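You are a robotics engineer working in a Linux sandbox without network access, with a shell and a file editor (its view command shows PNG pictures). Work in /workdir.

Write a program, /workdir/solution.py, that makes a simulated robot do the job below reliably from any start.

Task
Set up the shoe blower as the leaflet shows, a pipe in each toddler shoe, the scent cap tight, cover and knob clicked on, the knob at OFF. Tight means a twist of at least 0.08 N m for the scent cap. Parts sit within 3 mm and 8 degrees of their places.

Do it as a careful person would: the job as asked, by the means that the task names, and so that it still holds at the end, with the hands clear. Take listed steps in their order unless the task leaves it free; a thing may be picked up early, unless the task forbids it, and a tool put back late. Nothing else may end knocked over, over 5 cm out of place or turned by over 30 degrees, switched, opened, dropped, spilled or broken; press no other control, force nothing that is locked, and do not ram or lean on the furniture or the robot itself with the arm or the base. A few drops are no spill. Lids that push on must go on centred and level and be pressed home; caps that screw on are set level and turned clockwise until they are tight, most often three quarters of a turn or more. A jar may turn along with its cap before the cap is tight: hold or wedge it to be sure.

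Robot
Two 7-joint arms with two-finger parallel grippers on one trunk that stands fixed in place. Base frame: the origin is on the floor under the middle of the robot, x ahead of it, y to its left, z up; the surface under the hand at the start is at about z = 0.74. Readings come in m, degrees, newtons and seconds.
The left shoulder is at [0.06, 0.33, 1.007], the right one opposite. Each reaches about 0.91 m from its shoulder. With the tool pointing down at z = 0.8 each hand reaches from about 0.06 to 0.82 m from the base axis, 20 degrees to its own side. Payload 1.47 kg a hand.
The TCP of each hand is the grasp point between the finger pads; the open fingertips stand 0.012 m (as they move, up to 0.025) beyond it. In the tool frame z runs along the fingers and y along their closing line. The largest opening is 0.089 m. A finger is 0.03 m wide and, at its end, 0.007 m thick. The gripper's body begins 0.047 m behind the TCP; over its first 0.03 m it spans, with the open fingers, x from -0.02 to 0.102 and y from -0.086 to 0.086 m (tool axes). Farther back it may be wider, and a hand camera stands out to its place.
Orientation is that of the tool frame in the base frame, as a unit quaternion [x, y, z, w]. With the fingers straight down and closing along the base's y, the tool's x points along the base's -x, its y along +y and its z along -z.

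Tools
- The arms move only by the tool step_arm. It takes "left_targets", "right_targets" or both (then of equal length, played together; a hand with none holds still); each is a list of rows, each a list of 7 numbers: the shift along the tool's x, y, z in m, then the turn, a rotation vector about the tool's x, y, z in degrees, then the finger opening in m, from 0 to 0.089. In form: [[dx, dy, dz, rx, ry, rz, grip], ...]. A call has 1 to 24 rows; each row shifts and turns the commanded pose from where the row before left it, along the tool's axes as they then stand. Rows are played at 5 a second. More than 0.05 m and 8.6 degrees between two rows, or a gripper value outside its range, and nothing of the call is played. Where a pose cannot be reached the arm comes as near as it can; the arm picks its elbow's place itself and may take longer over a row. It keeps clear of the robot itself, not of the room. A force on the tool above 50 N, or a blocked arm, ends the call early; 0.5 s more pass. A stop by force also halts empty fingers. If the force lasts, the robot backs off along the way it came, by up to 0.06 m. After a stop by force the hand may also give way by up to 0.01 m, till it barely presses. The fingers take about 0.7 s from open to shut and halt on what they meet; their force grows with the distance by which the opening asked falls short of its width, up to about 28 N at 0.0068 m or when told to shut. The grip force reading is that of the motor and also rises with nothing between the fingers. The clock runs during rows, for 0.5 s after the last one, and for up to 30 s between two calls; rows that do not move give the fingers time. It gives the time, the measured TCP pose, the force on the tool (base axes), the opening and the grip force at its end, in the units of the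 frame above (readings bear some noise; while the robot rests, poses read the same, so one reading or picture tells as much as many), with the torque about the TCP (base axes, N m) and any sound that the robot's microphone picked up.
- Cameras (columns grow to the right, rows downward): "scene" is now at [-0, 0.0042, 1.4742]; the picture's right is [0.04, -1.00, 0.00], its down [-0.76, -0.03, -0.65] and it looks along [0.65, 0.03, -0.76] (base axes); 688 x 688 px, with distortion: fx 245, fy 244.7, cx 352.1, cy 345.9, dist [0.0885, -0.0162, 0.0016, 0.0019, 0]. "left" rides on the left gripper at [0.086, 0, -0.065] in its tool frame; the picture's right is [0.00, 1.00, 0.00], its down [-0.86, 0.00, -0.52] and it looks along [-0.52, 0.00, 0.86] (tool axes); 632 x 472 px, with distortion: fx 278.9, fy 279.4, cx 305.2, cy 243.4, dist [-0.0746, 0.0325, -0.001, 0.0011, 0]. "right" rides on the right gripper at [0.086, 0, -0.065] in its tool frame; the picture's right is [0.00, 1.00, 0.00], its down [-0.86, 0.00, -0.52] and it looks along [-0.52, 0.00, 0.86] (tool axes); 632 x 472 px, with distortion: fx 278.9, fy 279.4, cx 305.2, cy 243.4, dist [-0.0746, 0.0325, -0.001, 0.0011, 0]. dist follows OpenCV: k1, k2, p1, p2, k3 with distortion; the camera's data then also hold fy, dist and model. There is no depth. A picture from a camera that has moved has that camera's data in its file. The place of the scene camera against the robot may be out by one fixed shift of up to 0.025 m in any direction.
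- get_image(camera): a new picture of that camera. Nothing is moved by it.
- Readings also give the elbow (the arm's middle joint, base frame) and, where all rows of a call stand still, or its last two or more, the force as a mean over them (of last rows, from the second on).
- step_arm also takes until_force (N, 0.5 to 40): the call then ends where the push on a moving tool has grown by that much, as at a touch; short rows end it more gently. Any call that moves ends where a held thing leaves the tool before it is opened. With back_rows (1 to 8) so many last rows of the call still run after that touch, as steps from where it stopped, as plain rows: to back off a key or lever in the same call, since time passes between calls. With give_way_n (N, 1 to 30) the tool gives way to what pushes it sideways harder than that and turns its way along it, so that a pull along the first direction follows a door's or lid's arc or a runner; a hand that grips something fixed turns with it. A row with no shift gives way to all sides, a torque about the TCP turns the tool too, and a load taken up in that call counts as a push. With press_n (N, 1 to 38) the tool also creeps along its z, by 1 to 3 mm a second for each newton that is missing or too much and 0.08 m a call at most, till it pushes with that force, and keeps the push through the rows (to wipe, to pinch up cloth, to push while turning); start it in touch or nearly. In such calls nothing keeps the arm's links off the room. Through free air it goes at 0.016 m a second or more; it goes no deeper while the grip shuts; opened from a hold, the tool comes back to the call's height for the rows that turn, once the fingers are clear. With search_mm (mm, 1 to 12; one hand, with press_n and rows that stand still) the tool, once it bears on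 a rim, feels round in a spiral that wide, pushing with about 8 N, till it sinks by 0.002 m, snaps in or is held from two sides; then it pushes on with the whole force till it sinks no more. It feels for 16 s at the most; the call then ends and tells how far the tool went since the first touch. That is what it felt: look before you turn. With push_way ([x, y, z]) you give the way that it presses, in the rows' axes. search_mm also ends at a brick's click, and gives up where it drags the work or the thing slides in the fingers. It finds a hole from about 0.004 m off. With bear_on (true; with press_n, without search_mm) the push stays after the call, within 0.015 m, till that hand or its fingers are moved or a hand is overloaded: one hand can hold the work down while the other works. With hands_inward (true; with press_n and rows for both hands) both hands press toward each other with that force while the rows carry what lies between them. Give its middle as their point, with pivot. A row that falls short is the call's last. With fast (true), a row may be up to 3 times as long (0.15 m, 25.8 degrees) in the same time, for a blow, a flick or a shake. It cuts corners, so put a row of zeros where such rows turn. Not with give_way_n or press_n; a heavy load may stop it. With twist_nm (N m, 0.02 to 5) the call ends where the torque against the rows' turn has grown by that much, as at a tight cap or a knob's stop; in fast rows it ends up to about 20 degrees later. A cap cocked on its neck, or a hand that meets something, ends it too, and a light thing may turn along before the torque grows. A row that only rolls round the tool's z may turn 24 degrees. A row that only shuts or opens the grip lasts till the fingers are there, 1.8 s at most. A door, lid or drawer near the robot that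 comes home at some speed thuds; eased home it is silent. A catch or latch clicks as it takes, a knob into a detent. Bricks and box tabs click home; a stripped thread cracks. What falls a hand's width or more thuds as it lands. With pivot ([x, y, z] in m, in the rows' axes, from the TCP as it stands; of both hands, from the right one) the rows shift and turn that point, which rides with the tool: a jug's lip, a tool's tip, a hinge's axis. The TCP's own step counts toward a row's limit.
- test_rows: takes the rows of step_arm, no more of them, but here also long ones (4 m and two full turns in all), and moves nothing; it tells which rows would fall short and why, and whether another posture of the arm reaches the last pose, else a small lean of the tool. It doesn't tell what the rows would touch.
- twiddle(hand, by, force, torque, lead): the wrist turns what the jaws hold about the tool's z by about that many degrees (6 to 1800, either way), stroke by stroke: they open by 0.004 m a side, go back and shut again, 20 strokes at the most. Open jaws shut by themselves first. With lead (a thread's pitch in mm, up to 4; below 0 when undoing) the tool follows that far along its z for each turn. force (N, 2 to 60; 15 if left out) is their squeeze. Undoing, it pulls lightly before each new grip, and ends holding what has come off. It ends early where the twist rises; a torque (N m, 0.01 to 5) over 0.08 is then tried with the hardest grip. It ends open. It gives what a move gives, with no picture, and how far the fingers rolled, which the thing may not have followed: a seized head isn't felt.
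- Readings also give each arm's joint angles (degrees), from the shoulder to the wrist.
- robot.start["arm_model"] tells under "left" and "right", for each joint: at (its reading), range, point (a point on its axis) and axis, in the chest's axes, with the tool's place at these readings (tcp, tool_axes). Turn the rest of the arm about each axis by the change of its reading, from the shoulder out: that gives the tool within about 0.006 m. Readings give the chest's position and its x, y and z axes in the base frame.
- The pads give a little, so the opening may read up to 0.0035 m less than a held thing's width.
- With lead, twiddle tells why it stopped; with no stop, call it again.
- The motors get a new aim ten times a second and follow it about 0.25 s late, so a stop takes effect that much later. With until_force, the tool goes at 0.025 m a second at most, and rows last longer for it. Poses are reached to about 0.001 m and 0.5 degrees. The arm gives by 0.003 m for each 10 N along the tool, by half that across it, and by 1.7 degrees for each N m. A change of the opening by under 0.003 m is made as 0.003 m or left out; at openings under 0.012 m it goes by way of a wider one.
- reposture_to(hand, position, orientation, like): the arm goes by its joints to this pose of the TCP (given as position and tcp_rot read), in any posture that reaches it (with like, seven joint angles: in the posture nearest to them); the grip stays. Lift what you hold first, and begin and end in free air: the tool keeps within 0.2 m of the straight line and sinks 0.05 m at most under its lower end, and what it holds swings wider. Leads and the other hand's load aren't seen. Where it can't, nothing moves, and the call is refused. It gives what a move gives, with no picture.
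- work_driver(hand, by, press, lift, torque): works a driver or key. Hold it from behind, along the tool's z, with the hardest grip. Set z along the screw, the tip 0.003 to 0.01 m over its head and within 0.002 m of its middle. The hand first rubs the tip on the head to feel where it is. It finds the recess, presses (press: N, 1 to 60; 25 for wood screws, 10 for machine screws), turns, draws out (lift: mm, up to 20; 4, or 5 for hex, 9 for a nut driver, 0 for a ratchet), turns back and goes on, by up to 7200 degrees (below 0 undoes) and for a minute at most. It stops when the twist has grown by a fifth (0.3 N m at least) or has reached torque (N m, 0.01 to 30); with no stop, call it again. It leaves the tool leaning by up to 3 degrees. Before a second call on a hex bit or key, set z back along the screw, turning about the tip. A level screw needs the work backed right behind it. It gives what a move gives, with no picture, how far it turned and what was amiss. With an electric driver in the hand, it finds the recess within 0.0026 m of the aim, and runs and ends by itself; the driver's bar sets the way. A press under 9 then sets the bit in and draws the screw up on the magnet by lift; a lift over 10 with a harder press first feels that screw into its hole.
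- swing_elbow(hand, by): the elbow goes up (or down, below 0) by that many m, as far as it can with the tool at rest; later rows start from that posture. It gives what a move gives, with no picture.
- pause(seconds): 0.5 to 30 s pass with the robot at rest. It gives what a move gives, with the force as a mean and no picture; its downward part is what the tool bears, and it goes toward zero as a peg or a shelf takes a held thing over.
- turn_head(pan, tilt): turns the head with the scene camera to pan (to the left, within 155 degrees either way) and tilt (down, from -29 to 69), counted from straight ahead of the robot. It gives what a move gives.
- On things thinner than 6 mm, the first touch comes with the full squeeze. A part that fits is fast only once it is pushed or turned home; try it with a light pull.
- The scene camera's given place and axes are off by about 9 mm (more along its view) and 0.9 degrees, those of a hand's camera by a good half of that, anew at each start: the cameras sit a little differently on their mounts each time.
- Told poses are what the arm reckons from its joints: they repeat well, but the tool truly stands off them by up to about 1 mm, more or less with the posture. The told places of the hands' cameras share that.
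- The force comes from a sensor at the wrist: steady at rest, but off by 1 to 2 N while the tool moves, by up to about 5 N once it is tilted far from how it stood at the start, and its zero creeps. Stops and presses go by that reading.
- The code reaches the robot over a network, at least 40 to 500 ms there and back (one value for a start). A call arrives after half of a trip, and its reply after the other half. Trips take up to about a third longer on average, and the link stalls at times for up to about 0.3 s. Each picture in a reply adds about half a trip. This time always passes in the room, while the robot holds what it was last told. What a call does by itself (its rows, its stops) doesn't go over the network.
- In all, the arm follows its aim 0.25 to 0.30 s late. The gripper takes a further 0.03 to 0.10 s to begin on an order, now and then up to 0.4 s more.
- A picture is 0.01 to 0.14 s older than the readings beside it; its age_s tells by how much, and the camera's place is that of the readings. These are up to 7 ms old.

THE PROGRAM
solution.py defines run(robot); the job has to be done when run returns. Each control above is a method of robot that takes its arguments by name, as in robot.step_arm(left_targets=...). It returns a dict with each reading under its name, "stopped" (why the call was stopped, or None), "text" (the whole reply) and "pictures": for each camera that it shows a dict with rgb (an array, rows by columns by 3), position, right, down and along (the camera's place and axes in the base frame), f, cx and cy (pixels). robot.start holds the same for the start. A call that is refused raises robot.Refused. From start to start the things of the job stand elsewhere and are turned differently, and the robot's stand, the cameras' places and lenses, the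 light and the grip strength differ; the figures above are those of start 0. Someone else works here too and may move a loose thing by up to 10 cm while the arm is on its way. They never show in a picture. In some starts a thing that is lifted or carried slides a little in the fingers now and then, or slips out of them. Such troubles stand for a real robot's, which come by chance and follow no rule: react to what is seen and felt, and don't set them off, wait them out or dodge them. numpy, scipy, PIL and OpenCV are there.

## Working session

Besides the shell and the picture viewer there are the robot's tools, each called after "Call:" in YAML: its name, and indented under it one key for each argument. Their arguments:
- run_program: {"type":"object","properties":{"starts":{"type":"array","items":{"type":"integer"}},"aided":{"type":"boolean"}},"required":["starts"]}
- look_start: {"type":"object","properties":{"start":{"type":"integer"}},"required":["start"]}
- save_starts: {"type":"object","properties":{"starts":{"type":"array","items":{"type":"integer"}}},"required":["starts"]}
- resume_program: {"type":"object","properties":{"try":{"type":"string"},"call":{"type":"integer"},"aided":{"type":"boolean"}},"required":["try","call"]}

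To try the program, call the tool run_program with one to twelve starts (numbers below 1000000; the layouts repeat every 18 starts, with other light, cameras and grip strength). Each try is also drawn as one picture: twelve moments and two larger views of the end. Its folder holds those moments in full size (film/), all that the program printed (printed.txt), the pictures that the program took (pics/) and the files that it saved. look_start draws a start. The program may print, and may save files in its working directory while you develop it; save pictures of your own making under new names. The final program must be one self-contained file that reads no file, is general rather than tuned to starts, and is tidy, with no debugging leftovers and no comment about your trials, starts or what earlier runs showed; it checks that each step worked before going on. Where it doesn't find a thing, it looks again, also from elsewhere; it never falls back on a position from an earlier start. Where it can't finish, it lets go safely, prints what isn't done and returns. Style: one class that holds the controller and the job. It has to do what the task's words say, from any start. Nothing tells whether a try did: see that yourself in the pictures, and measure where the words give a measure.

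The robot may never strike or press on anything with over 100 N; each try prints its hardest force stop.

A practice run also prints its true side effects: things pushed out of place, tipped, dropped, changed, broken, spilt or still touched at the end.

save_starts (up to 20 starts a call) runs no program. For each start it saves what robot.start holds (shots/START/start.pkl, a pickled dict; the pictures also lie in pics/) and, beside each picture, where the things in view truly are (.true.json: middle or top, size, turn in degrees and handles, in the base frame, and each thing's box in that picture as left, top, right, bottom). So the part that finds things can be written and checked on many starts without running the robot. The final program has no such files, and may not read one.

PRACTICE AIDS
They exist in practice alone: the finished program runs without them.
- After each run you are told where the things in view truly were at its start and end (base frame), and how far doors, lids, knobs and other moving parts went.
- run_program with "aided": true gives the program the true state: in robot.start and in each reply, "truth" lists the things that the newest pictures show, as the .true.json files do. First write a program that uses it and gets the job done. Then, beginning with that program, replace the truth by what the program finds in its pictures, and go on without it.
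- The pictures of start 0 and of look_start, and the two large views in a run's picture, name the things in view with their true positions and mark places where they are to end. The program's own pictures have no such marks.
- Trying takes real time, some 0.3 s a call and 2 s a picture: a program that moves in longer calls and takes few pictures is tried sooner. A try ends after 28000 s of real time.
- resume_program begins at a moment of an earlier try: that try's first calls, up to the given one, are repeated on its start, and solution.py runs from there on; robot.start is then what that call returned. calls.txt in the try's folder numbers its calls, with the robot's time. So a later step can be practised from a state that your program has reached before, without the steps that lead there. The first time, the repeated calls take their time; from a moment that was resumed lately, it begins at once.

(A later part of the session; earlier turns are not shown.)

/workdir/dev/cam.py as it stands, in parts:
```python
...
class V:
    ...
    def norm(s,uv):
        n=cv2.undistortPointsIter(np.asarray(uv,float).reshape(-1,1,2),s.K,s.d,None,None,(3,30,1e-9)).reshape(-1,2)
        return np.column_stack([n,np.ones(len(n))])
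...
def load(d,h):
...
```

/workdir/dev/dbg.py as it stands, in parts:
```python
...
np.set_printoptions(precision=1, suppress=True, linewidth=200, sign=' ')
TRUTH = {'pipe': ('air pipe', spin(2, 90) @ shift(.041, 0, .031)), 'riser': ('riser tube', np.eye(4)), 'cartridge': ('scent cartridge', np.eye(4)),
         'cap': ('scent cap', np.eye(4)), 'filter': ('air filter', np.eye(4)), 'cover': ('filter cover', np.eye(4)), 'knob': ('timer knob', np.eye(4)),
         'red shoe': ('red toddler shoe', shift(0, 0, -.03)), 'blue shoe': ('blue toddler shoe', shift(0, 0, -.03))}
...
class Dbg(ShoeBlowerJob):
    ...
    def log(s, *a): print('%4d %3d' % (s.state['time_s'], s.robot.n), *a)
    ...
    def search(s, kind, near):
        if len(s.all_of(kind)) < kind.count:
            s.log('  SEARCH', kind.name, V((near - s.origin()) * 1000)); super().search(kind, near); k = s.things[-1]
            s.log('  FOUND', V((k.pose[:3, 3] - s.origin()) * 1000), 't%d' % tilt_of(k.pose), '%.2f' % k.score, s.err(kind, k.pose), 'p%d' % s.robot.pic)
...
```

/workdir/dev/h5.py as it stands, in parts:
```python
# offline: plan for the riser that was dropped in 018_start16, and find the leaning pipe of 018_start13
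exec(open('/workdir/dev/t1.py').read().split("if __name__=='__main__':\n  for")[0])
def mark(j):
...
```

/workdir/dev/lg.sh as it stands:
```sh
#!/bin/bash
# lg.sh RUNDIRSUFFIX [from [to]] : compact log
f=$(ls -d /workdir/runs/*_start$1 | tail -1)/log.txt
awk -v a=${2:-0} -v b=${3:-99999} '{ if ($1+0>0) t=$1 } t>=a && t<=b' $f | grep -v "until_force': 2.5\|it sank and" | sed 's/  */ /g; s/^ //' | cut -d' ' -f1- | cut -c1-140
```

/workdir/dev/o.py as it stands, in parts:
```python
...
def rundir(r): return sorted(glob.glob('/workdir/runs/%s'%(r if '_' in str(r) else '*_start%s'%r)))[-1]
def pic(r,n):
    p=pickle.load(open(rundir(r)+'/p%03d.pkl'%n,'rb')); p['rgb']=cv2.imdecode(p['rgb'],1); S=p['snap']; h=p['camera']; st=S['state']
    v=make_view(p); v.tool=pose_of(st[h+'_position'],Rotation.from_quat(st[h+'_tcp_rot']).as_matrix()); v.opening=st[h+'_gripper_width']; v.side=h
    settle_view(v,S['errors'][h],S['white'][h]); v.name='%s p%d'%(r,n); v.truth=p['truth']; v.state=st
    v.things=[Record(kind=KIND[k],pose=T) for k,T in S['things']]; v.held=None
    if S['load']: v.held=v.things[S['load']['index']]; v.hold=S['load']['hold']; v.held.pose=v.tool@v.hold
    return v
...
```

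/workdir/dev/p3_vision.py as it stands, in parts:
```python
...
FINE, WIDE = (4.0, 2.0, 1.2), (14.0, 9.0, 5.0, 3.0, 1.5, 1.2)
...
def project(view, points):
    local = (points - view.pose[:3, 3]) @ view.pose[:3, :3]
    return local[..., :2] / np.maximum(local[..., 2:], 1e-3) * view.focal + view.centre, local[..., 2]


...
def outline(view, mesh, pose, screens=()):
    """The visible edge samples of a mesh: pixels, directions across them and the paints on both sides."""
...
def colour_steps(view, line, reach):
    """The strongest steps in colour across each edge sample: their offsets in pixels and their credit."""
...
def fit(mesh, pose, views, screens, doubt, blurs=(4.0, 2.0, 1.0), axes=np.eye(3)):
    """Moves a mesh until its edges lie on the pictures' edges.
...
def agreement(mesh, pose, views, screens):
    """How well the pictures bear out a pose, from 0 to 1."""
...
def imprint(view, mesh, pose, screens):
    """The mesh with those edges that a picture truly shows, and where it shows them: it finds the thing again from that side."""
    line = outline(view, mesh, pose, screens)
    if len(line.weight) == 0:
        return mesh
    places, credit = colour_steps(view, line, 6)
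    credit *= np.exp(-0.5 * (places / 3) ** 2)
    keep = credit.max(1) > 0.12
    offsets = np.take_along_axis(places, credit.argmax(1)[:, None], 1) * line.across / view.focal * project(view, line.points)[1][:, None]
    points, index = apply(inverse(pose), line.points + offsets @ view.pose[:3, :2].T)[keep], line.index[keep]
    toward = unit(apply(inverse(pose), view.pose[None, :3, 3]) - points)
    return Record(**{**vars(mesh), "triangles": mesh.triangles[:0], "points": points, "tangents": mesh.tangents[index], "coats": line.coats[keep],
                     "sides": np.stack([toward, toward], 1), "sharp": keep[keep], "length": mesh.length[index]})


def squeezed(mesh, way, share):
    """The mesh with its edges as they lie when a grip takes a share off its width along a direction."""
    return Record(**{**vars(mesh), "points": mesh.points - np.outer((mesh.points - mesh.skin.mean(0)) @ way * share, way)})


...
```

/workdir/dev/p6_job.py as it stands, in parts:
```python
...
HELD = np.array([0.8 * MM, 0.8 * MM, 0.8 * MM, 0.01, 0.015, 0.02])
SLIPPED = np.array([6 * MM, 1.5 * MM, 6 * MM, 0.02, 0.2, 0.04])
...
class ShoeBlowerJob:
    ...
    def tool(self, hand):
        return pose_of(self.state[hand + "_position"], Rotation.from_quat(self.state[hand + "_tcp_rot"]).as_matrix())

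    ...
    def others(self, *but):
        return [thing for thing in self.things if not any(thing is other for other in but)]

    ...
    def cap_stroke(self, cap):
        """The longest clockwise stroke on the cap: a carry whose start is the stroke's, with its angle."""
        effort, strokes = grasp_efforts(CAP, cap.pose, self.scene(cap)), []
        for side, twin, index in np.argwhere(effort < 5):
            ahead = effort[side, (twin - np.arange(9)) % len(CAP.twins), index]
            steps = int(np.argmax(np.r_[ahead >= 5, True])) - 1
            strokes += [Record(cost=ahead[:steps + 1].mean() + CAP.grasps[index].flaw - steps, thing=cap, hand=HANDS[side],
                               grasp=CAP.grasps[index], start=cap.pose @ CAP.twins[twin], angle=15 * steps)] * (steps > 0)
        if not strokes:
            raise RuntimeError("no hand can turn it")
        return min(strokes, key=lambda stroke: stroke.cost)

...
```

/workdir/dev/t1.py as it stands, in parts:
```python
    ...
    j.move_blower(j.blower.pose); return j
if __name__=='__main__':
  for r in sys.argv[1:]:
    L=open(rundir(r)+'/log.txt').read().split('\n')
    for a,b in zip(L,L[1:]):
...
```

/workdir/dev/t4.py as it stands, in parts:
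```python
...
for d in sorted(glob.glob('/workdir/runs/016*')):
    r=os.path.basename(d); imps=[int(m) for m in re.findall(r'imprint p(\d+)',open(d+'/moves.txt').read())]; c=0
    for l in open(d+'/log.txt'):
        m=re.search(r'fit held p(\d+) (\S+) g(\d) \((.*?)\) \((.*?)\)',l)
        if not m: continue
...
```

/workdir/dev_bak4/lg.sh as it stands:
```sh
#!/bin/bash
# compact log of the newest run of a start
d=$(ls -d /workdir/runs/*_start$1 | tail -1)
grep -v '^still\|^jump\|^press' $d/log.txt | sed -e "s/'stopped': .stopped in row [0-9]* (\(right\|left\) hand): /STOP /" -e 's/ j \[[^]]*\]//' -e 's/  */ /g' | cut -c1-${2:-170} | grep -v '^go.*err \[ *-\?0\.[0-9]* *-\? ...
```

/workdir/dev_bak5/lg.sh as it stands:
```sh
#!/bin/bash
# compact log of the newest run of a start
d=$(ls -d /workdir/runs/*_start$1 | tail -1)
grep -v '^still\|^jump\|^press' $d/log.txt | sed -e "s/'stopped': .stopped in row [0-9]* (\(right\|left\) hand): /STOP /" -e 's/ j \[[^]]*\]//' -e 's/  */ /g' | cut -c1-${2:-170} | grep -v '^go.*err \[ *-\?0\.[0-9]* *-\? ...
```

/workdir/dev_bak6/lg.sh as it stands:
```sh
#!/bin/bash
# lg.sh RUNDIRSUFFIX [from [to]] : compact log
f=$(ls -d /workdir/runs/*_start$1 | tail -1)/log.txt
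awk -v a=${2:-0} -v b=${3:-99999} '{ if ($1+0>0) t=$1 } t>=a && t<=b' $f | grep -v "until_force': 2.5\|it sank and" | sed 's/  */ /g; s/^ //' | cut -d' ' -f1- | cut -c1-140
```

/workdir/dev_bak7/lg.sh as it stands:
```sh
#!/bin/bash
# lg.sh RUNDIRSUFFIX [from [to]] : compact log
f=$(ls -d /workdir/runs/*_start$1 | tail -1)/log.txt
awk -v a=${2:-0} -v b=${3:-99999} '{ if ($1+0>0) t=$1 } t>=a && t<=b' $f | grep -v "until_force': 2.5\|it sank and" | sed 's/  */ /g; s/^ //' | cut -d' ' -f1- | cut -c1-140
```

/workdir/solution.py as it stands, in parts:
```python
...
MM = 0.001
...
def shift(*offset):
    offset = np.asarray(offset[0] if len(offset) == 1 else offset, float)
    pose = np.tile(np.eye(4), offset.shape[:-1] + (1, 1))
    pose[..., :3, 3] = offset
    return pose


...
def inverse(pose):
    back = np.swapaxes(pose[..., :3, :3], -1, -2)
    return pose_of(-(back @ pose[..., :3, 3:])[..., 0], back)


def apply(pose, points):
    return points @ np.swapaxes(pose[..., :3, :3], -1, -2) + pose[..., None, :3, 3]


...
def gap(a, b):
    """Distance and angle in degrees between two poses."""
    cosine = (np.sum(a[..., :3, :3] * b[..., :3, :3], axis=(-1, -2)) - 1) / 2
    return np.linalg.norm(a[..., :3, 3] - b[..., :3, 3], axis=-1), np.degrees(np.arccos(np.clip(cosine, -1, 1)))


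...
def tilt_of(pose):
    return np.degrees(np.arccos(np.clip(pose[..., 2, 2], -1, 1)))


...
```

```bash
cd /workdir && dev/lg.sh 64 410 580; dev/lg.sh 64 779 1036; dev/lg.sh 64 2680 2800
```

```text
418 244 fit held p35 0.17 g0 (-0.3 1.0 0.1) (-0.0 -0.1 -0.0) T?
426 250 fit held p36 0.18 g1 (-10.1 -0.0 5.7) (-0.3 -18.2 -1.0) T?
434 256 fit held p37 0.32 g0 (0.0 -0.2 -0.0) (-0.1 0.1 -0.2) T?
441 262 fit held p38 0.38 g1 (0.8 0.1 -1.6) (-0.0 -5.7 -0.3) T?
448 268 fit held p39 0.41 g0 (0.0 0.2 -0.1) (-0.0 0.0 -0.1) T?
456 274 fit held p40 0.40 g0 (0.1 -0.1 0.1) (-0.1 -0.1 -0.3) T?
476 286 put (6.7 0.6 -6.1) 1.1
487 294 fit exam p42 0.60 g2 (4.8 -0.2 11.8) 38.1 T?
487 294 NOTHOME knob 11.8 6.2 37.2
487 294 NOTHOME knob 11.8 6.2 37.2
487 294 PLAN knob R 10.7 w31 (73.9 -139.6 61.6) l21>-13 h174 -> seat (62.1 -140.0 55.4) l58>0 h-179 cpu3
502 299 fit pick p43 0.45 g0 (-1.3 -0.9 -0.0) 4.6 T?
509 305 fit pick p44 0.43 g0 (-0.1 -0.1 -0.0) 1.6 T?
537 326 fit held p46 0.39 g1 (-2.8 2.2 5.4) (-0.3 6.6 -1.2) T?
544 332 fit held p47 0.43 g0 (-0.3 0.4 -0.0) (-0.0 -0.2 -0.2) T?
548 336 fit held p48 0.43 g0 (-0.1 0.1 0.2) (-0.0 -0.1 -0.1) T?
569 347 put (-3.9 -0.7 4.0) 0.4
579 354 fit exam p50 0.43 g2 (-3.7 7.1 2.8) 145.1 T?
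579 354 NOTHOME knob 10.4 6.0 145.3
579 354 NOTHOME knob 10.4 6.0 145.3
579 354 PLAN knob R 9.1 w31 (53.2 -134.6 61.4) l13>31 h-22 -> station (-300.0 -167.4 9.7) l20>135 h135 cpu3
779 457 fit exam p73 0.42 g0 (-0.6 -1.1 0.7) 6.0 T?
779 457 NOTHOME knob 363.5 -45.7 66.4
779 457 NOTHOME knob 363.5 -45.7 66.4
779 457 PLAN knob L 5.0 w31 (-300.3 -168.7 9.7) l19>-111 h68 -> seat (62.1 -140.0 55.4) l19>-44 h135 cpu0
790 464 fit pick p74 0.46 g0 (-0.0 0.9 0.0) 0.0 T?
795 469 fit pick p75 0.53 g0 (0.1 0.0 -0.0) 0.1 T?
818 485 fit held p77 0.30 g1 (-11.1 -0.2 5.1) (-0.4 -21.8 -1.3) T?
827 493 fit held p78 0.49 g0 (-0.4 0.0 0.0) (0.0 -0.1 0.2) T?
834 499 fit held p79 0.47 g0 (-0.3 0.1 0.2) (-0.0 -0.2 0.1) T?
853 510 put (4.6 -4.3 -5.4) 0.4
864 518 fit exam p81 0.36 g2 (0.7 -5.7 11.2) 23.7 T?
864 518 NOTHOME knob 10.8 5.6 23.6
864 518 NOTHOME knob 10.8 5.6 23.6
864 518 PLAN knob L 5.3 w31 (66.9 -149.7 61.0) l18>-13 h143 -> seat (62.1 -140.0 55.4) l30>-14 h165 cpu0
872 523 fit pick p82 0.30 g0 (1.2 -1.7 0.0) 9.0 T?
877 527 fit pick p83 0.30 g0 (0.0 0.1 0.0) 0.2 T?
896 541 fit held p85 0.25 g0 (0.3 0.8 0.0) (0.1 0.2 0.2) T?
899 544 fit held p86 0.23 g0 (-0.2 -0.2 -0.3) (-0.0 -0.0 -0.1) T?
924 550 SPIRAL [[-0.0005, -0.0014, -0.0016]]
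932 552 SPIRAL [[0.002, 0.0001, -0.0079]]
951 562 put (1.1 -0.5 -2.6) 1.1
961 569 fit exam p88 0.47 g0 (-1.5 0.4 2.1) 11.5 T?
961 569 NOTHOME knob 0.3 -0.4 10.5
961 569 NOTHOME knob 0.3 -0.4 10.5
961 569 PLAN knob L 6.2 w31 (61.8 -140.1 55.0) l19>-34 h145 -> seat (62.1 -140.0 55.4) l19>-44 h135 cpu0
968 572 fit pick p89 0.41 g0 (-0.1 0.5 -0.0) 0.0 T?
975 577 fit pick p90 0.42 g0 (-0.1 0.1 -0.0) 0.0 T?
997 593 fit held p92 0.32 g0 (0.3 0.4 0.1) (0.0 -0.1 -0.0) T?
1002 598 fit held p93 0.28 g0 (-0.1 0.1 -0.1) (0.0 0.1 -0.0) T?
1024 609 put (0.6 0.6 1.6) 0.5
1034 616 fit exam p95 0.48 g0 (-0.0 -0.6 0.2) 0.6 T?
1034 616 NOTHOME knob 0.5 1.3 0.0
1034 616 PUSH knob
2689 1673 fit exam p248 0.39 g1 (0.1 1.4 1.6) 1.7 T(-0.8 -0.4 1.6) t2/0
2689 1673 HOME blue shoe 0.5 0.0 0.6
2689 1673 fit exam p248 0.25 g0 (0.0 -0.9 0.3) 1.8 T(-0.2 -1.0 -0.3) t10/9
2696 1678 fit exam p249 0.39 g0 (-0.3 -0.3 0.6) 1.8 T(-0.4 -1.3 0.4) t11/10
2696 1678 HOME pipe 1.2 0.8 2.4
2696 1678 fit exam p249 0.50 g0 (1.5 1.3 -0.3) 2.1 T(-0.3 -0.6 0.4) t9/10
2696 1678 HOME pipe 2.2 -0.4 2.0
2696 1678 fit exam p249 0.42 g0 (-0.6 -0.2 1.4) 2.2 T(-0.6 0.0 0.4) t10/10
2696 1678 HOME pipe 1.4 0.3 2.9
2696 1678 SEARCH pipe (-7.8 149.8 121.9)
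2715 1687 FOUND (-6.9 151.5 121.6) t9 0.33 T(0.8 -0.3 -0.8) t10/9 p252
2715 1687 HOME pipe 1.9 -0.1 0.7
2726 1693 fit exam p254 0.34 g0 (-0.9 -1.0 0.5) 0.5 T(-0.2 -1.2 -0.1) t9/9
2726 1693 HOME pipe 0.6 0.4 0.8
2744 1705 fit exam p256 0.42 g1 (-0.3 0.2 1.7) 0.7 T(-0.7 -0.8 1.7) t1/0
2744 1705 HOME red shoe 0.7 0.0 0.1
2765 1719 fit exam p258 0.38 g1 (-0.2 0.1 1.8) 0.6 T(-1.0 -0.9 1.8) t1/0
2765 1719 HOME blue shoe 0.2 0.0 0.1
2777 1726 fit exam p259 0.43 g1 (-0.0 -0.6 1.6) 1.4 T(-0.4 -0.9 1.6) t1/0
2777 1726 HOME red shoe 0.6 0.0 0.4
2788 1733 fit exam p260 0.40 g1 (-0.2 0.6 1.6) 1.5 T(-0.8 -0.3 1.5) t1/0
2788 1733 HOME blue shoe 0.5 0.0 0.5
2788 1733 fit exam p260 0.25 g0 (0.2 -0.7 -0.4) 1.8 T(-0.3 -0.8 -0.3) t9/9
2796 1738 fit exam p261 0.38 g0 (-0.0 -0.1 -0.1) 0.3 T(-0.4 -1.3 0.3) t11/10
2796 1738 HOME pipe 1.1 0.7 2.4
2796 1738 fit exam p261 0.51 g0 (0.0 0.1 -0.1) 0.2 T(-0.3 -0.5 0.4) t9/10
2796 1738 HOME pipe 2.3 -0.5 1.8
2796 1738 fit exam p261 0.40 g0 (-0.1 0.2 0.1) 0.2 T(-0.6 0.1 0.4) t10/10
2796 1738 HOME pipe 1.3 0.4 2.8
2796 1738 SEARCH pipe (-7.6 149.7 121.7)
```

```bash
cd /workdir && export OMP_NUM_THREADS=1 && python3 dev/o.py s 64:34:knob 64:35 64:36 64:38 64:76:knob 64:77 55:254:cover 55:255; grep imprint runs/020_start64/moves.txt | sed -n 4,8p
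```

```text
      imprint p34 98 T?
      imprint p45 82 T?
      imprint p69 84 T?
      imprint p76 97 T?
      imprint p84 88 T?
```

View /workdir/v/a.png

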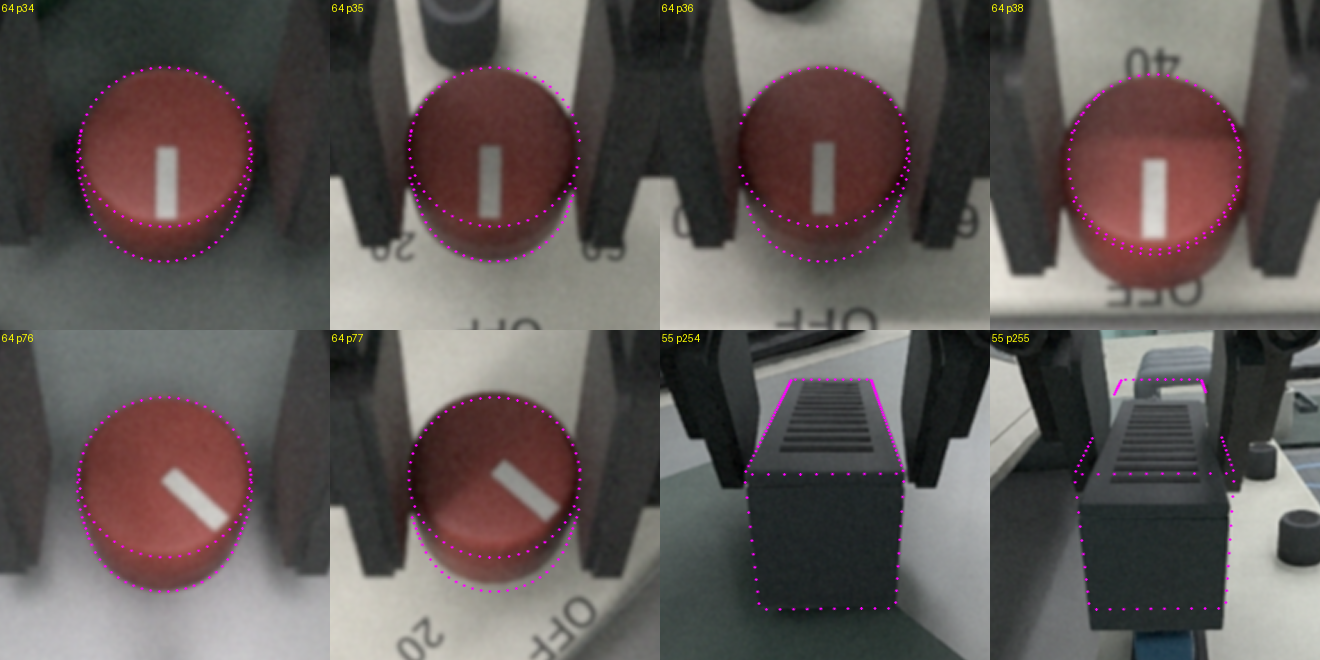

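```bash
cd /workdir && export OMP_NUM_THREADS=1 && python3 - <<'EOF'
def sub(f,a,b):
    s=open(f).read(); assert s.count(a)==1,(f,a,s.count(a)); open(f,'w').write(s.replace(a,b))
sub('dev/p3_vision.py','''    """The mesh with those edges that a picture truly shows, and where it shows them: it finds the thing again from that side."""
    line = outline(view, mesh, pose, screens)
    if len(line.weight) == 0:
        return mesh
    places, credit = colour_steps(view, line, 6)
    credit *= np.exp(-0.5 * (places / 3) ** 2)
    keep = credit.max(1) > 0.12
    offsets = np.take_along_axis(places, credit.argmax(1)[:, None], 1) * line.across / view.focal * project(view, line.points)[1][:, None]
''','''    """The mesh with its edges where a picture truly shows them, and with the screened ones: it finds the thing again from that side."""
    line = outline(view, mesh, pose)
    if len(line.weight) == 0:
        return mesh
    screened = ~np.isin(line.index, outline(view, mesh, pose, screens).index)
    places, credit = colour_steps(view, line, 6)
    credit *= np.exp(-0.5 * (places / 3) ** 2)
    keep, places[screened] = screened | (credit.max(1) > 0.12), 0
    offsets = np.take_along_axis(places, credit.argmax(1)[:, None], 1) * line.across / view.focal * project(view, line.points)[1][:, None]
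''')
EOF
cat > dev/k1.py <<'EOF'
exec(open('/workdir/dev/t1.py').read().split("if __name__=='__main__':\n  for")[0])
SAG=np.array([1.2*MM,.8*MM,1.5*MM,.01,.03,.02])
def truth_err(v,kind,pose):
    if kind.name not in TRUTH or not v.truth: return None
    name,T=TRUTH[kind.name]; c=apply(pose,inverse(T)[None,:3,3])[0]; K=[k for k in v.truth if k['name']==name]
    if not K: return None
    k=min(K,key=lambda k:np.linalg.norm(c-k['centre'])); t=tilt_of(pose)
    if kind.name in('riser','cartridge','filter'): t=min(t,180-t)
    return np.r_[(c-k['centre'])*1e3,t-k['tilt']]
out=[]
for r in sys.argv[2:]:
    imp=[int(x) for x in re.findall(r'imprint p(\d+)',open(rundir(r)+'/moves.txt').read())]
    held=[int(x) for x in re.findall(r'fit held p(\d+)',open(rundir(r)+'/log.txt').read())]
    for n in imp:
        if n+1 not in held: continue
        v0,v1=pic(r,n),pic(r,n+1); i=[t is v1.held for t in v1.things].index(True); t=v0.things[i]; hold=v1.hold
        edges=squeezed(imprint(v0,t.kind.mesh,t.pose,others(v0,t)),hold[1,:3],t.kind.give)
        for v in [v1]+([pic(r,n+2)] if n+2 in held else []):
            H=v.tool@hold; G=[(H,HELD,FINE)]+[(shift(0,0,-d*MM)@H,SAG,FINE) for d in (4,8,12)]+[(H,SLIPPED,WIDE)]
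            P=[fit(edges,p,[v],[],d,b,v.tool[:3,:3]) for p,d,b in G]; m=t.kind.mesh.skin.mean(0,keepdims=True)
            out.append(dict(name=v.name,kind=t.kind.name,score=[agreement(edges,p,[v],[]) for p in P],move=[(apply(p,m)-apply(H,m))[0]*1e3 for p in P],angle=[gap(p,H)[1] for p in P],
                            err=[truth_err(v,t.kind,p) for p in P],err0=truth_err(v0,t.kind,t.pose)))
pickle.dump(out,open(sys.argv[1],'wb'))
EOF
A=$(cd runs; ls -d 020*); B=$(cd runs; ls -d 019* 018_start0 018_start2 017* 2>/dev/null); (python3 dev/k1.py /tmp/k1a.pkl $A > /tmp/k1a.txt 2>&1 &); time python3 dev/k1.py /tmp/k1b.pkl $B; cat /tmp/k1a.txt; grep -n "^FINE\|^LOOSE\|^SLID\|^WIDE" dev/p*.py
```

```text
dev/p3_vision.py:6:LOOSE = np.repeat([8 * MM, 0.2], 3)
dev/p3_vision.py:7:SLID = np.array([12 * MM, 12 * MM, 0.1 * MM, 0.001, 0.001, 0.25])
dev/p3_vision.py:8:FINE, WIDE = (4.0, 2.0, 1.2), (14.0, 9.0, 5.0, 3.0, 1.5, 1.2)Traceback (most recent call last):
  File "/workdir/dev/k1.py", line 12, in <module>
    imp=[int(x) for x in re.findall(r'imprint p(\d+)',open(rundir(r)+'/moves.txt').read())]
                                                      ~~~~^^^^^^^^^^^^^^^^^^^^^^^^
FileNotFoundError: [Errno 2] No such file or directory: '/workdir/runs/017_start7/moves.txt'

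real	0m0.581s
user	0m0.527s
sys	0m0.048s
```

```bash
cd /workdir && export OMP_NUM_THREADS=1; B=$(cd runs; ls -d 019* 018_start0 018_start2); time python3 dev/k1.py /tmp/k1b.pkl $B; sleep 5; cat /tmp/k1a.txt; ls -la /tmp/k1*.pkl
cat > dev/k2.py <<'EOF'
import pickle,numpy as np
np.set_printoptions(precision=2,suppress=True,linewidth=200)
D=pickle.load(open('/tmp/k1a.pkl','rb'))+pickle.load(open('/tmp/k1b.pkl','rb'))
def size(d,i):
    e=d['err'][i]
    if e is None: return np.linalg.norm(d['move'][i])+d['angle'][i]/4
    return np.linalg.norm(e[:3])+abs(e[3])/4
def old(d): s=d['score']; return 4 if s[4]>1.12*s[0] else 0
def new(a,b,c,e):
    def f(d):
        m=np.array(d['move']); odd=np.linalg.norm(np.c_[m[:,:2],np.maximum(m[:,2],0)],axis=1)
        pen=1+np.array(d['angle'])/a+odd/b+np.maximum(-m[:,2],0)/c+e*(np.arange(5)>0)
        return int(np.argmax(np.array(d['score'])/pen))
    return f
if __name__=='__main__':
    def rep(n,f): x=np.array([size(d,f(d)) for d in D]); print(n,len(x),'mean %.2f'%x.mean(),[(x>t).sum() for t in (3,4,6,9)])
    rep('g0',lambda d:0); rep('old',old); rep('best',lambda d:min(range(5),key=lambda i:size(d,i)))
    for p in [(25,15,60,0),(25,15,60,.1),(15,10,60,.1),(15,10,30,.1),(40,25,60,.1),(25,8,40,.05),(12,20,100,.15)]: rep(p,new(*p))
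    f=new(25,15,60,.1)
    for d in D:
        i=f(d); b=min(range(5),key=lambda i:size(d,i))
        if size(d,i)>4.5 or i: print(d['name'][-12:],d['kind'][:6],'i',i,'b',b,np.array(d['score']),d['move'][i].round(0),'%.0f'%d['angle'][i],'err %.1f best %.1f'%(size(d,i),size(d,b)))
EOF
python3 dev/k2.py
```

```text
-rw-r--r-- 1 agent agent 212737 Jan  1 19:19 /tmp/k1a.pkl
-rw-r--r-- 1 agent agent 232982 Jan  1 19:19 /tmp/k1b.pkl
g0 519 mean 1.69 [np.int64(47), np.int64(25), np.int64(13), np.int64(4)]
old 519 mean 1.73 [np.int64(45), np.int64(21), np.int64(14), np.int64(7)]
best 519 mean 1.47 [np.int64(26), np.int64(10), np.int64(4), np.int64(3)]
(25, 15, 60, 0) 519 mean 1.65 [np.int64(40), np.int64(13), np.int64(8), np.int64(3)]
(25, 15, 60, 0.1) 519 mean 1.60 [np.int64(36), np.int64(14), np.int64(9), np.int64(3)]
(15, 10, 60, 0.1) 519 mean 1.61 [np.int64(36), np.int64(15), np.int64(9), np.int64(3)]
(15, 10, 30, 0.1) 519 mean 1.62 [np.int64(37), np.int64(16), np.int64(10), np.int64(3)]
(40, 25, 60, 0.1) 519 mean 1.59 [np.int64(35), np.int64(13), np.int64(8), np.int64(3)]
(25, 8, 40, 0.05) 519 mean 1.63 [np.int64(37), np.int64(16), np.int64(11), np.int64(3)]
(12, 20, 100, 0.15) 519 mean 1.61 [np.int64(37), np.int64(15), np.int64(9), np.int64(3)]
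start55 p255 cover i 1 b 1 [0.22 0.35 0.35 0.23 0.29] [ 1. -0. -7.] 0 err 1.1 best 1.1
start55 p256 cover i 2 b 1 [0.21 0.41 0.43 0.2  0.36] [ 0. -2. -7.] 1 err 1.9 best 1.7
start55 p300 blue s i 4 b 4 [0.16 0.15 0.14 0.12 0.28] [-8. -0.  2.] 8 err 2.9 best 2.9
start55 p301 blue s i 0 b 4 [0.17 0.16 0.15 0.13 0.28] [-1. -0.  2.] 1 err 7.3 best 2.1
start56 p113 blue s i 4 b 4 [0.17 0.11 0.17 0.12 0.25] [-2.  2.  2.] 2 err 2.7 best 2.7
start56 p114 blue s i 4 b 4 [0.16 0.11 0.12 0.11 0.26] [1. 3. 0.] 3 err 3.6 best 3.6
start56 p141 pipe i 0 b 4 [0.53 0.52 0.44 0.2  0.53] [-1.  1. -1.] 1 err 4.6 best 4.6
start56 p142 pipe i 0 b 2 [0.53 0.53 0.29 0.22 0.53] [-0.  1. -1.] 2 err 5.1 best 4.2
start57 p135 blue s i 0 b 1 [0.22 0.26 0.18 0.13 0.26] [-0.  0. -1.] 1 err 5.2 best 3.2
start57 p136 blue s i 0 b 1 [0.23 0.22 0.18 0.14 0.24] [-0.  0. -1.] 1 err 4.9 best 2.7
start57 p163 pipe i 0 b 2 [0.41 0.34 0.33 0.31 0.4 ] [0. 0. 0.] 3 err 15.0 best 11.6
start57 p164 pipe i 0 b 2 [0.4  0.34 0.34 0.34 0.38] [0. 0. 0.] 3 err 15.0 best 12.0
start64 p160 blue s i 3 b 4 [0.13 0.16 0.24 0.27 0.24] [  0.  -2. -12.] 2 err 3.7 best 3.3
start64 p188 blue s i 4 b 4 [0.17 0.15 0.14 0.11 0.28] [-6.  0. -2.] 2 err 1.4 best 1.4
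start64 p189 blue s i 4 b 4 [0.15 0.15 0.15 0.09 0.24] [-6. -0. -2.] 2 err 1.1 best 1.1
start64 p197 pipe i 4 b 4 [0.25 0.3  0.27 0.16 0.32] [ 1. -2. -4.] 2 err 1.6 best 1.6
start64 p213 pipe i 0 b 0 [0.3  0.17 0.14 0.12 0.29] [-0.  0. -1.] 1 err 4.7 best 4.7
8_start0 p65 blue s i 4 b 4 [0.2  0.14 0.13 0.09 0.31] [-1. -2.  1.] 2 err 1.2 best 1.2
8_start0 p66 blue s i 4 b 4 [0.16 0.13 0.11 0.11 0.32] [-1. -2.  1.] 2 err 1.7 best 1.7
8_start2 p61 blue s i 4 b 4 [0.19 0.23 0.1  0.11 0.26] [-0.  2.  0.] 3 err 1.7 best 1.7
_start36 p19 filter i 4 b 1 [0.39 0.58 0.55 0.38 0.59] [-2.  1. -5.] 1 err 2.4 best 2.0
_start36 p20 filter i 4 b 0 [0.41 0.6  0.55 0.39 0.62] [ 2. -2. -5.] 2 err 3.2 best 2.1
start43 p149 pipe i 1 b 0 [0.26 0.27 0.23 0.2  0.29] [ 0. -0. -3.] 1 err 11.4 best 9.4
start43 p150 pipe i 0 b 0 [0.3  0.28 0.23 0.21 0.31] [-0.  1. -0.] 1 err 8.0 best 8.0
_start50 p19 filter i 4 b 1 [0.36 0.6  0.61 0.45 0.63] [ 2. -1. -7.] 0 err 2.5 best 2.1
_start50 p20 filter i 4 b 1 [0.37 0.61 0.63 0.59 0.65] [ 2. -1. -7.] 0 err 2.3 best 1.8
start50 p111 red sh i 0 b 4 [0.31 0.23 0.2  0.15 0.26] [-1. -0.  2.] 2 err 6.6 best 4.8
start50 p112 red sh i 0 b 4 [0.3  0.24 0.21 0.15 0.28] [-1. -0.  2.] 1 err 6.8 best 5.0
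_start51 p19 cartri i 0 b 4 [0.37 0.4  0.38 0.19 0.48] [ 1. -0. -0.] 0 err 6.0 best 0.7
_start51 p20 cartri i 1 b 0 [0.31 0.37 0.35 0.23 0.38] [-1.  1. -3.] 1 err 7.8 best 5.8
_start51 p71 cover i 2 b 2 [0.42 0.56 0.57 0.38 0.57] [ 0. -0. -6.] 0 err 0.8 best 0.8
_start51 p72 cover i 2 b 2 [0.44 0.52 0.54 0.44 0.52] [ 0.  0. -7.] 1 err 0.7 best 0.7
real	0m18.280s
user	0m17.906s
sys	0m0.468s
```

```bash
cd /workdir && export OMP_NUM_THREADS=1; python3 - <<'EOF'
exec(open('dev/k2.py').read().split("if __name__")[0])
f=new(40,25,60,.1)
for d in D:
    i=f(d)
    if size(d,i)>4.5 or d['kind']=='knob' and (i or d['score'][4]>1.1*d['score'][0]): print(d['name'][-12:],d['kind'][:6],i,np.array(d['score']),'%.0f'%d['angle'][4],d['err'][i],d['err0'])
EOF
dev/lg.sh 57 1560 1700; python3 dev/o.py s 57:162:pipe 57:163 43:148:pipe 43:149 50:110 50:111 57:135 55:301
```

```text
start56 p141 pipe 0 [0.53 0.52 0.44 0.2  0.53] 2 [-1.68  3.79  0.94 -1.59] [-0.13  2.15  0.67  1.48]
start56 p142 pipe 0 [0.53 0.53 0.29 0.22 0.53] 2 [-1.44  4.13  1.4  -1.86] [-0.13  2.15  0.67  1.48]
start57 p135 blue s 0 [0.22 0.26 0.18 0.13 0.26] 2 [ 2.31 -1.97  3.16 -3.37] [-0.76 -0.47  1.85 -1.37]
start57 p136 blue s 0 [0.23 0.22 0.18 0.14 0.24] 3 [ 2.12 -2.26  2.99 -2.35] [-0.76 -0.47  1.85 -1.37]
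start57 p163 pipe 0 [0.41 0.34 0.33 0.31 0.4 ] 4 [ -6.68  -0.29   8.96 -15.33] [ 0.89 -1.39 -0.46  0.83]
start57 p164 pipe 0 [0.4  0.34 0.34 0.34 0.38] 4 [ -7.37  -0.43   8.22 -15.68] [ 0.89 -1.39 -0.46  0.83]
_start64 p36 knob 0 [0.15 0.16 0.09 0.07 0.17] 18 None None
_start64 p46 knob 0 [0.33 0.35 0.34 0.21 0.39] 7 None None
_start64 p47 knob 0 [0.35 0.36 0.33 0.27 0.42] 6 None None
_start64 p77 knob 0 [0.24 0.27 0.2  0.07 0.3 ] 22 None None
start64 p213 pipe 0 [0.3  0.17 0.14 0.12 0.29] 2 [ 0.04 -2.06 -2.57 -5.8 ] [-0.17 -0.73  0.61  0.72]
_start71 p34 knob 0 [0.21 0.22 0.04 0.05 0.23] 5 None None
start43 p149 pipe 0 [0.26 0.27 0.23 0.2  0.29] 11 [ -4.73  -2.05  -3.36 -13.02] [ 2.52 -7.07  0.21  7.02]
start43 p150 pipe 0 [0.3  0.28 0.23 0.21 0.31] 15 [-6.02 -2.01 -2.92 -4.19] [ 2.52 -7.07  0.21  7.02]
_start49 p27 knob 0 [0.23 0.26 0.23 0.09 0.26] 11 None None
_start49 p54 knob 0 [0.28 0.28 0.21 0.19 0.3 ] 10 None None
start50 p111 red sh 0 [0.31 0.23 0.2  0.15 0.26] 7 [ 6.39 -0.01 -0.13 -0.91] [-1.84 -0.19  0.01  0.01]
start50 p112 red sh 0 [0.3  0.24 0.21 0.15 0.28] 7 [6.74 0.43 0.04 0.14] [-1.84 -0.19  0.01  0.01]
_start51 p19 cartri 0 [0.37 0.4  0.38 0.19 0.48] 13 [ -2.36   1.97  -0.34 -11.69] [-0.81  0.36 -0.35  1.78]
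_start51 p20 cartri 1 [0.31 0.37 0.35 0.23 0.38] 9 [-4.48  3.37 -2.28  7.02] [-0.81  0.36 -0.35  1.78]
_start51 p49 knob 0 [0.19 0.19 0.08 0.07 0.22] 5 None None
1568 1139 fit pick p160 0.58 g0 (-0.1 -0.4 -0.0) 0.1 T(0.9 -1.3 -0.4) t1/0
1571 1142 fit pick p161 0.53 g0 (-0.0 -0.2 -0.0) 0.1 T(0.9 -1.4 -0.5) t1/0
1588 1155 fit held p163 0.40 g0 (0.6 1.8 -0.1) (-0.6 -0.2 2.5) T(-6.6 -0.4 9.0) t0/16
1592 1160 fit held p164 0.40 g0 (0.2 0.1 -0.1) (-0.3 -0.1 0.1) T(-7.3 -0.6 8.6) t0/16
1607 1167 SPIRAL [[-0.0064, 0.001, -0.007]]
1617 1172 put (-9.8 1.1 6.8) 1.0
1628 1180 fit exam p166 0.50 g1 (-6.2 0.9 1.7) 19.8 T(0.6 -0.7 -0.5) t20/20
1628 1180 NOTHOME pipe 8.1 7.0 11.5
1628 1180 NOTHOME pipe 8.1 7.0 11.5
1628 1180 PLAN pipe L 3.1 w21 (-15.9 -53.5 128.7) l20>-7 h-179 -> seat (0.0 -55.0 120.0) l0>-179 h-179 cpu0
1636 1187 fit pick p167 0.60 g0 (-0.6 0.7 -0.0) 0.0 T(-0.1 0.0 -0.5) t20/20
1640 1192 fit pick p168 0.58 g0 (-0.3 0.0 0.0) 0.1 T(-0.4 0.0 -0.5) t20/20
1659 1209 fit held p170 0.33 g0 (-0.1 -0.2 0.1) (-0.2 0.6 -0.1) T(-0.2 -0.6 -1.7) t1/0
1665 1215 fit held p171 0.32 g0 (0.3 0.2 0.1) (-0.0 -0.0 0.1) T(0.1 -0.6 -1.9) t0/1
1682 1226 put (-1.4 -0.1 -1.7) 0.9
1690 1233 fit exam p173 0.42 g0 (-6.3 1.3 2.7) 9.0 T(0.8 -0.5 -0.5) t10/9
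1690 1233 HOME pipe 1.6 0.2 2.1
1690 1233 PLAN pipe R 3.1 w21 (87.5 -389.0 80.0) l14>89 h-179 -> seat (0.0 -150.0 120.0) l14>90 h-179 cpu0
1700 1238 fit pick p174 0.47 g0 (0.9 -1.2 -0.0) 0.3 T(1.8 -1.6 -0.2) t0/0
```

View /workdir/v/a.png

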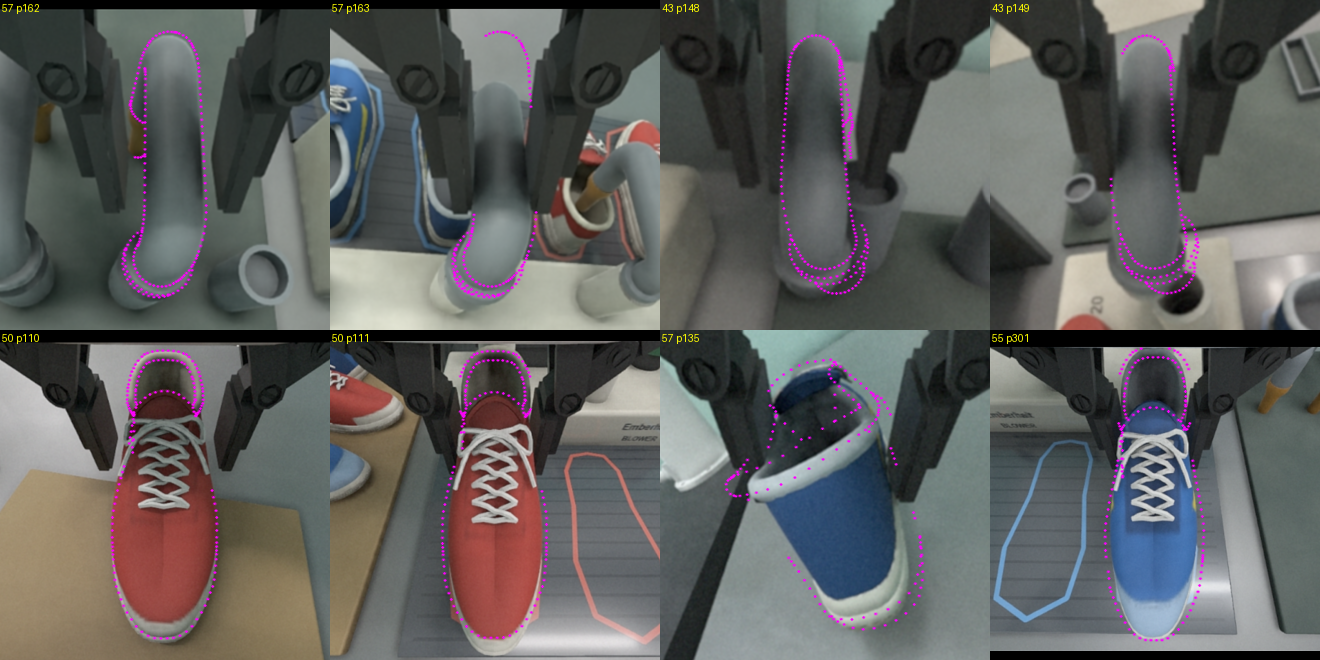

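```bash
cd /workdir && export OMP_NUM_THREADS=1; sed -i 's/+\[(H,SLIPPED,WIDE)\]$/+[(H,SLIPPED,WIDE)]+[(v.tool@shift(0,0,.012)@spin(1,a)@shift(0,0,-.012)@hold,SAG*(1,1,1,1,2,1),FINE) for a in (-18,-9,9,18)]/' dev/k1.py
A=$(cd runs; ls -d 020*); B=$(cd runs; ls -d 019* 018_start0 018_start2); (python3 dev/k1.py /tmp/k1a.pkl $A > /tmp/k1a.txt 2>&1 &); python3 dev/k1.py /tmp/k1b.pkl $B; sleep 6; python3 - <<'EOF'
exec(open('dev/k2.py').read().split("if __name__")[0].replace('np.arange(5)','np.arange(9)'))
for d in D:
    s=np.array(d['score']); b=min(range(9),key=lambda i:size(d,i)); j=5+s[5:].argmax()
    if s[j]>1.1*s[:5].max() or d['kind'] in('pipe','cartridge') and size(d,0)>4.5: print(d['name'][-12:],d['kind'][:6],b,s,'size %.1f %.1f'%(size(d,0),size(d,j)),d['move'][j].round(0),'%.0f'%d['angle'][j])
EOF
```

```text
start56 p141 pipe 4 [0.53 0.52 0.44 0.2  0.53 0.19 0.3  0.53 0.13] size 4.6 4.6 [-1.  1. -1.] 2
start56 p142 pipe 2 [0.53 0.53 0.29 0.22 0.53 0.17 0.31 0.53 0.13] size 5.1 5.1 [-0.  1. -1.] 2
start57 p163 pipe 8 [0.41 0.34 0.33 0.31 0.4  0.22 0.35 0.36 0.36] size 15.0 7.2 [ 6.  0. -6.] 21
start57 p164 pipe 8 [0.4  0.34 0.34 0.34 0.38 0.21 0.35 0.37 0.34] size 15.0 10.5 [ 1.  1. -2.] 7
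_start64 p26 filter 0 [0.33 0.35 0.3  0.09 0.35 0.4  0.31 0.28 0.26] size 1.5 12.8 [-7.  0.  2.] 22
_start64 p35 knob 0 [0.17 0.17 0.13 0.11 0.17 0.2  0.19 0.16 0.07] size 1.1 10.5 [-4. -1. -1.] 25
start64 p213 pipe 0 [0.3  0.17 0.14 0.12 0.29 0.24 0.28 0.22 0.14] size 4.7 5.8 [-2.  3. -2.] 7
start43 p149 pipe 6 [0.26 0.27 0.23 0.2  0.29 0.16 0.24 0.21 0.19] size 9.4 9.3 [ 0. -1.  1.] 8
start43 p150 pipe 7 [0.3  0.28 0.23 0.21 0.31 0.15 0.24 0.24 0.17] size 8.0 7.8 [-0.  3. -2.] 6
_start51 p19 cartri 7 [0.37 0.4  0.38 0.19 0.48 0.3  0.35 0.47 0.47] size 6.0 1.1 [ 3. -2.  1.] 13
_start51 p20 cartri 8 [0.31 0.37 0.35 0.23 0.38 0.29 0.29 0.4  0.38] size 5.8 1.0 [ 3. -2. -1.] 13
```

```bash
cd /workdir && python3 - <<'EOF'
import re,glob,collections
import numpy as np
good=collections.defaultdict(list); bad=collections.defaultdict(list)
for f in sorted(glob.glob('runs/01[89]*/log.txt')+glob.glob('runs/020*/log.txt')):
    L=open(f).read().split('\n'); k=None
    for i,l in enumerate(L):
        m=re.search(r'PLAN ([a-z ]+?) [LR] ',l)
        if m: k=m[1].split()[-1]
        m=re.search(r'fit (pick|exam) p(\d+) ([\d.]+) g(\d) .*?T\(([^)]*)\)',l)
        if m:
            n=re.search(r'HOME ([a-z ]+?) \d',L[i+1]); kk=n[1].split()[-1] if n and m[1]=='exam' else k
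            e=np.linalg.norm(list(map(float,m[5].split()))); (good if e<5 else bad)[kk,m[1]].append((float(m[3]),f.split('/')[1][-2:]+':'+m[2]))
for k in sorted(good): print(k,len(good[k]),'low',[x[0] for x in sorted(good[k])[:5]],'| wrong',sorted(bad[k])[::-1][:6])
EOF
```

```text
('cap', 'exam') 22 low [0.48, 0.5, 0.5, 0.54, 0.54] | wrong []
('cap', 'pick') 47 low [0.3, 0.33, 0.34, 0.34, 0.36] | wrong [(0.16, '57:40'), (0.01, '55:236')]
('cartridge', 'exam') 18 low [0.53, 0.53, 0.53, 0.56, 0.57] | wrong [(0.26, '55:24')]
('cartridge', 'pick') 36 low [0.42, 0.44, 0.44, 0.45, 0.45] | wrong [(0.38, '55:174'), (0.33, '55:187'), (0.3, '55:76'), (0.28, '55:137'), (0.26, '55:40'), (0.26, '55:188')]
('cover', 'exam') 14 low [0.39, 0.43, 0.45, 0.48, 0.51] | wrong []
('cover', 'pick') 32 low [0.46, 0.46, 0.49, 0.5, 0.52] | wrong [(0.25, '56:50'), (0.16, '47:62')]
('filter', 'exam') 21 low [0.4, 0.46, 0.47, 0.47, 0.48] | wrong []
('filter', 'pick') 40 low [0.31, 0.31, 0.34, 0.36, 0.36] | wrong []
('pipe', 'exam') 156 low [0.25, 0.25, 0.26, 0.26, 0.27] | wrong []
('pipe', 'pick') 160 low [0.28, 0.28, 0.29, 0.32, 0.33] | wrong [(0.34, '43:146'), (0.33, '43:147'), (0.3, '64:216'), (0.16, 't7:118'), (0.07, '64:230')]
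('riser', 'exam') 69 low [0.56, 0.56, 0.56, 0.59, 0.6] | wrong []
('riser', 'pick') 139 low [0.2, 0.29, 0.3, 0.32, 0.32] | wrong [(0.17, '63:73'), (0.05, 't0:16')]
('shoe', 'exam') 140 low [0.33, 0.34, 0.34, 0.35, 0.35] | wrong []
('shoe', 'pick') 140 low [0.31, 0.31, 0.32, 0.32, 0.33] | wrong [(0.0, '64:152')]
```

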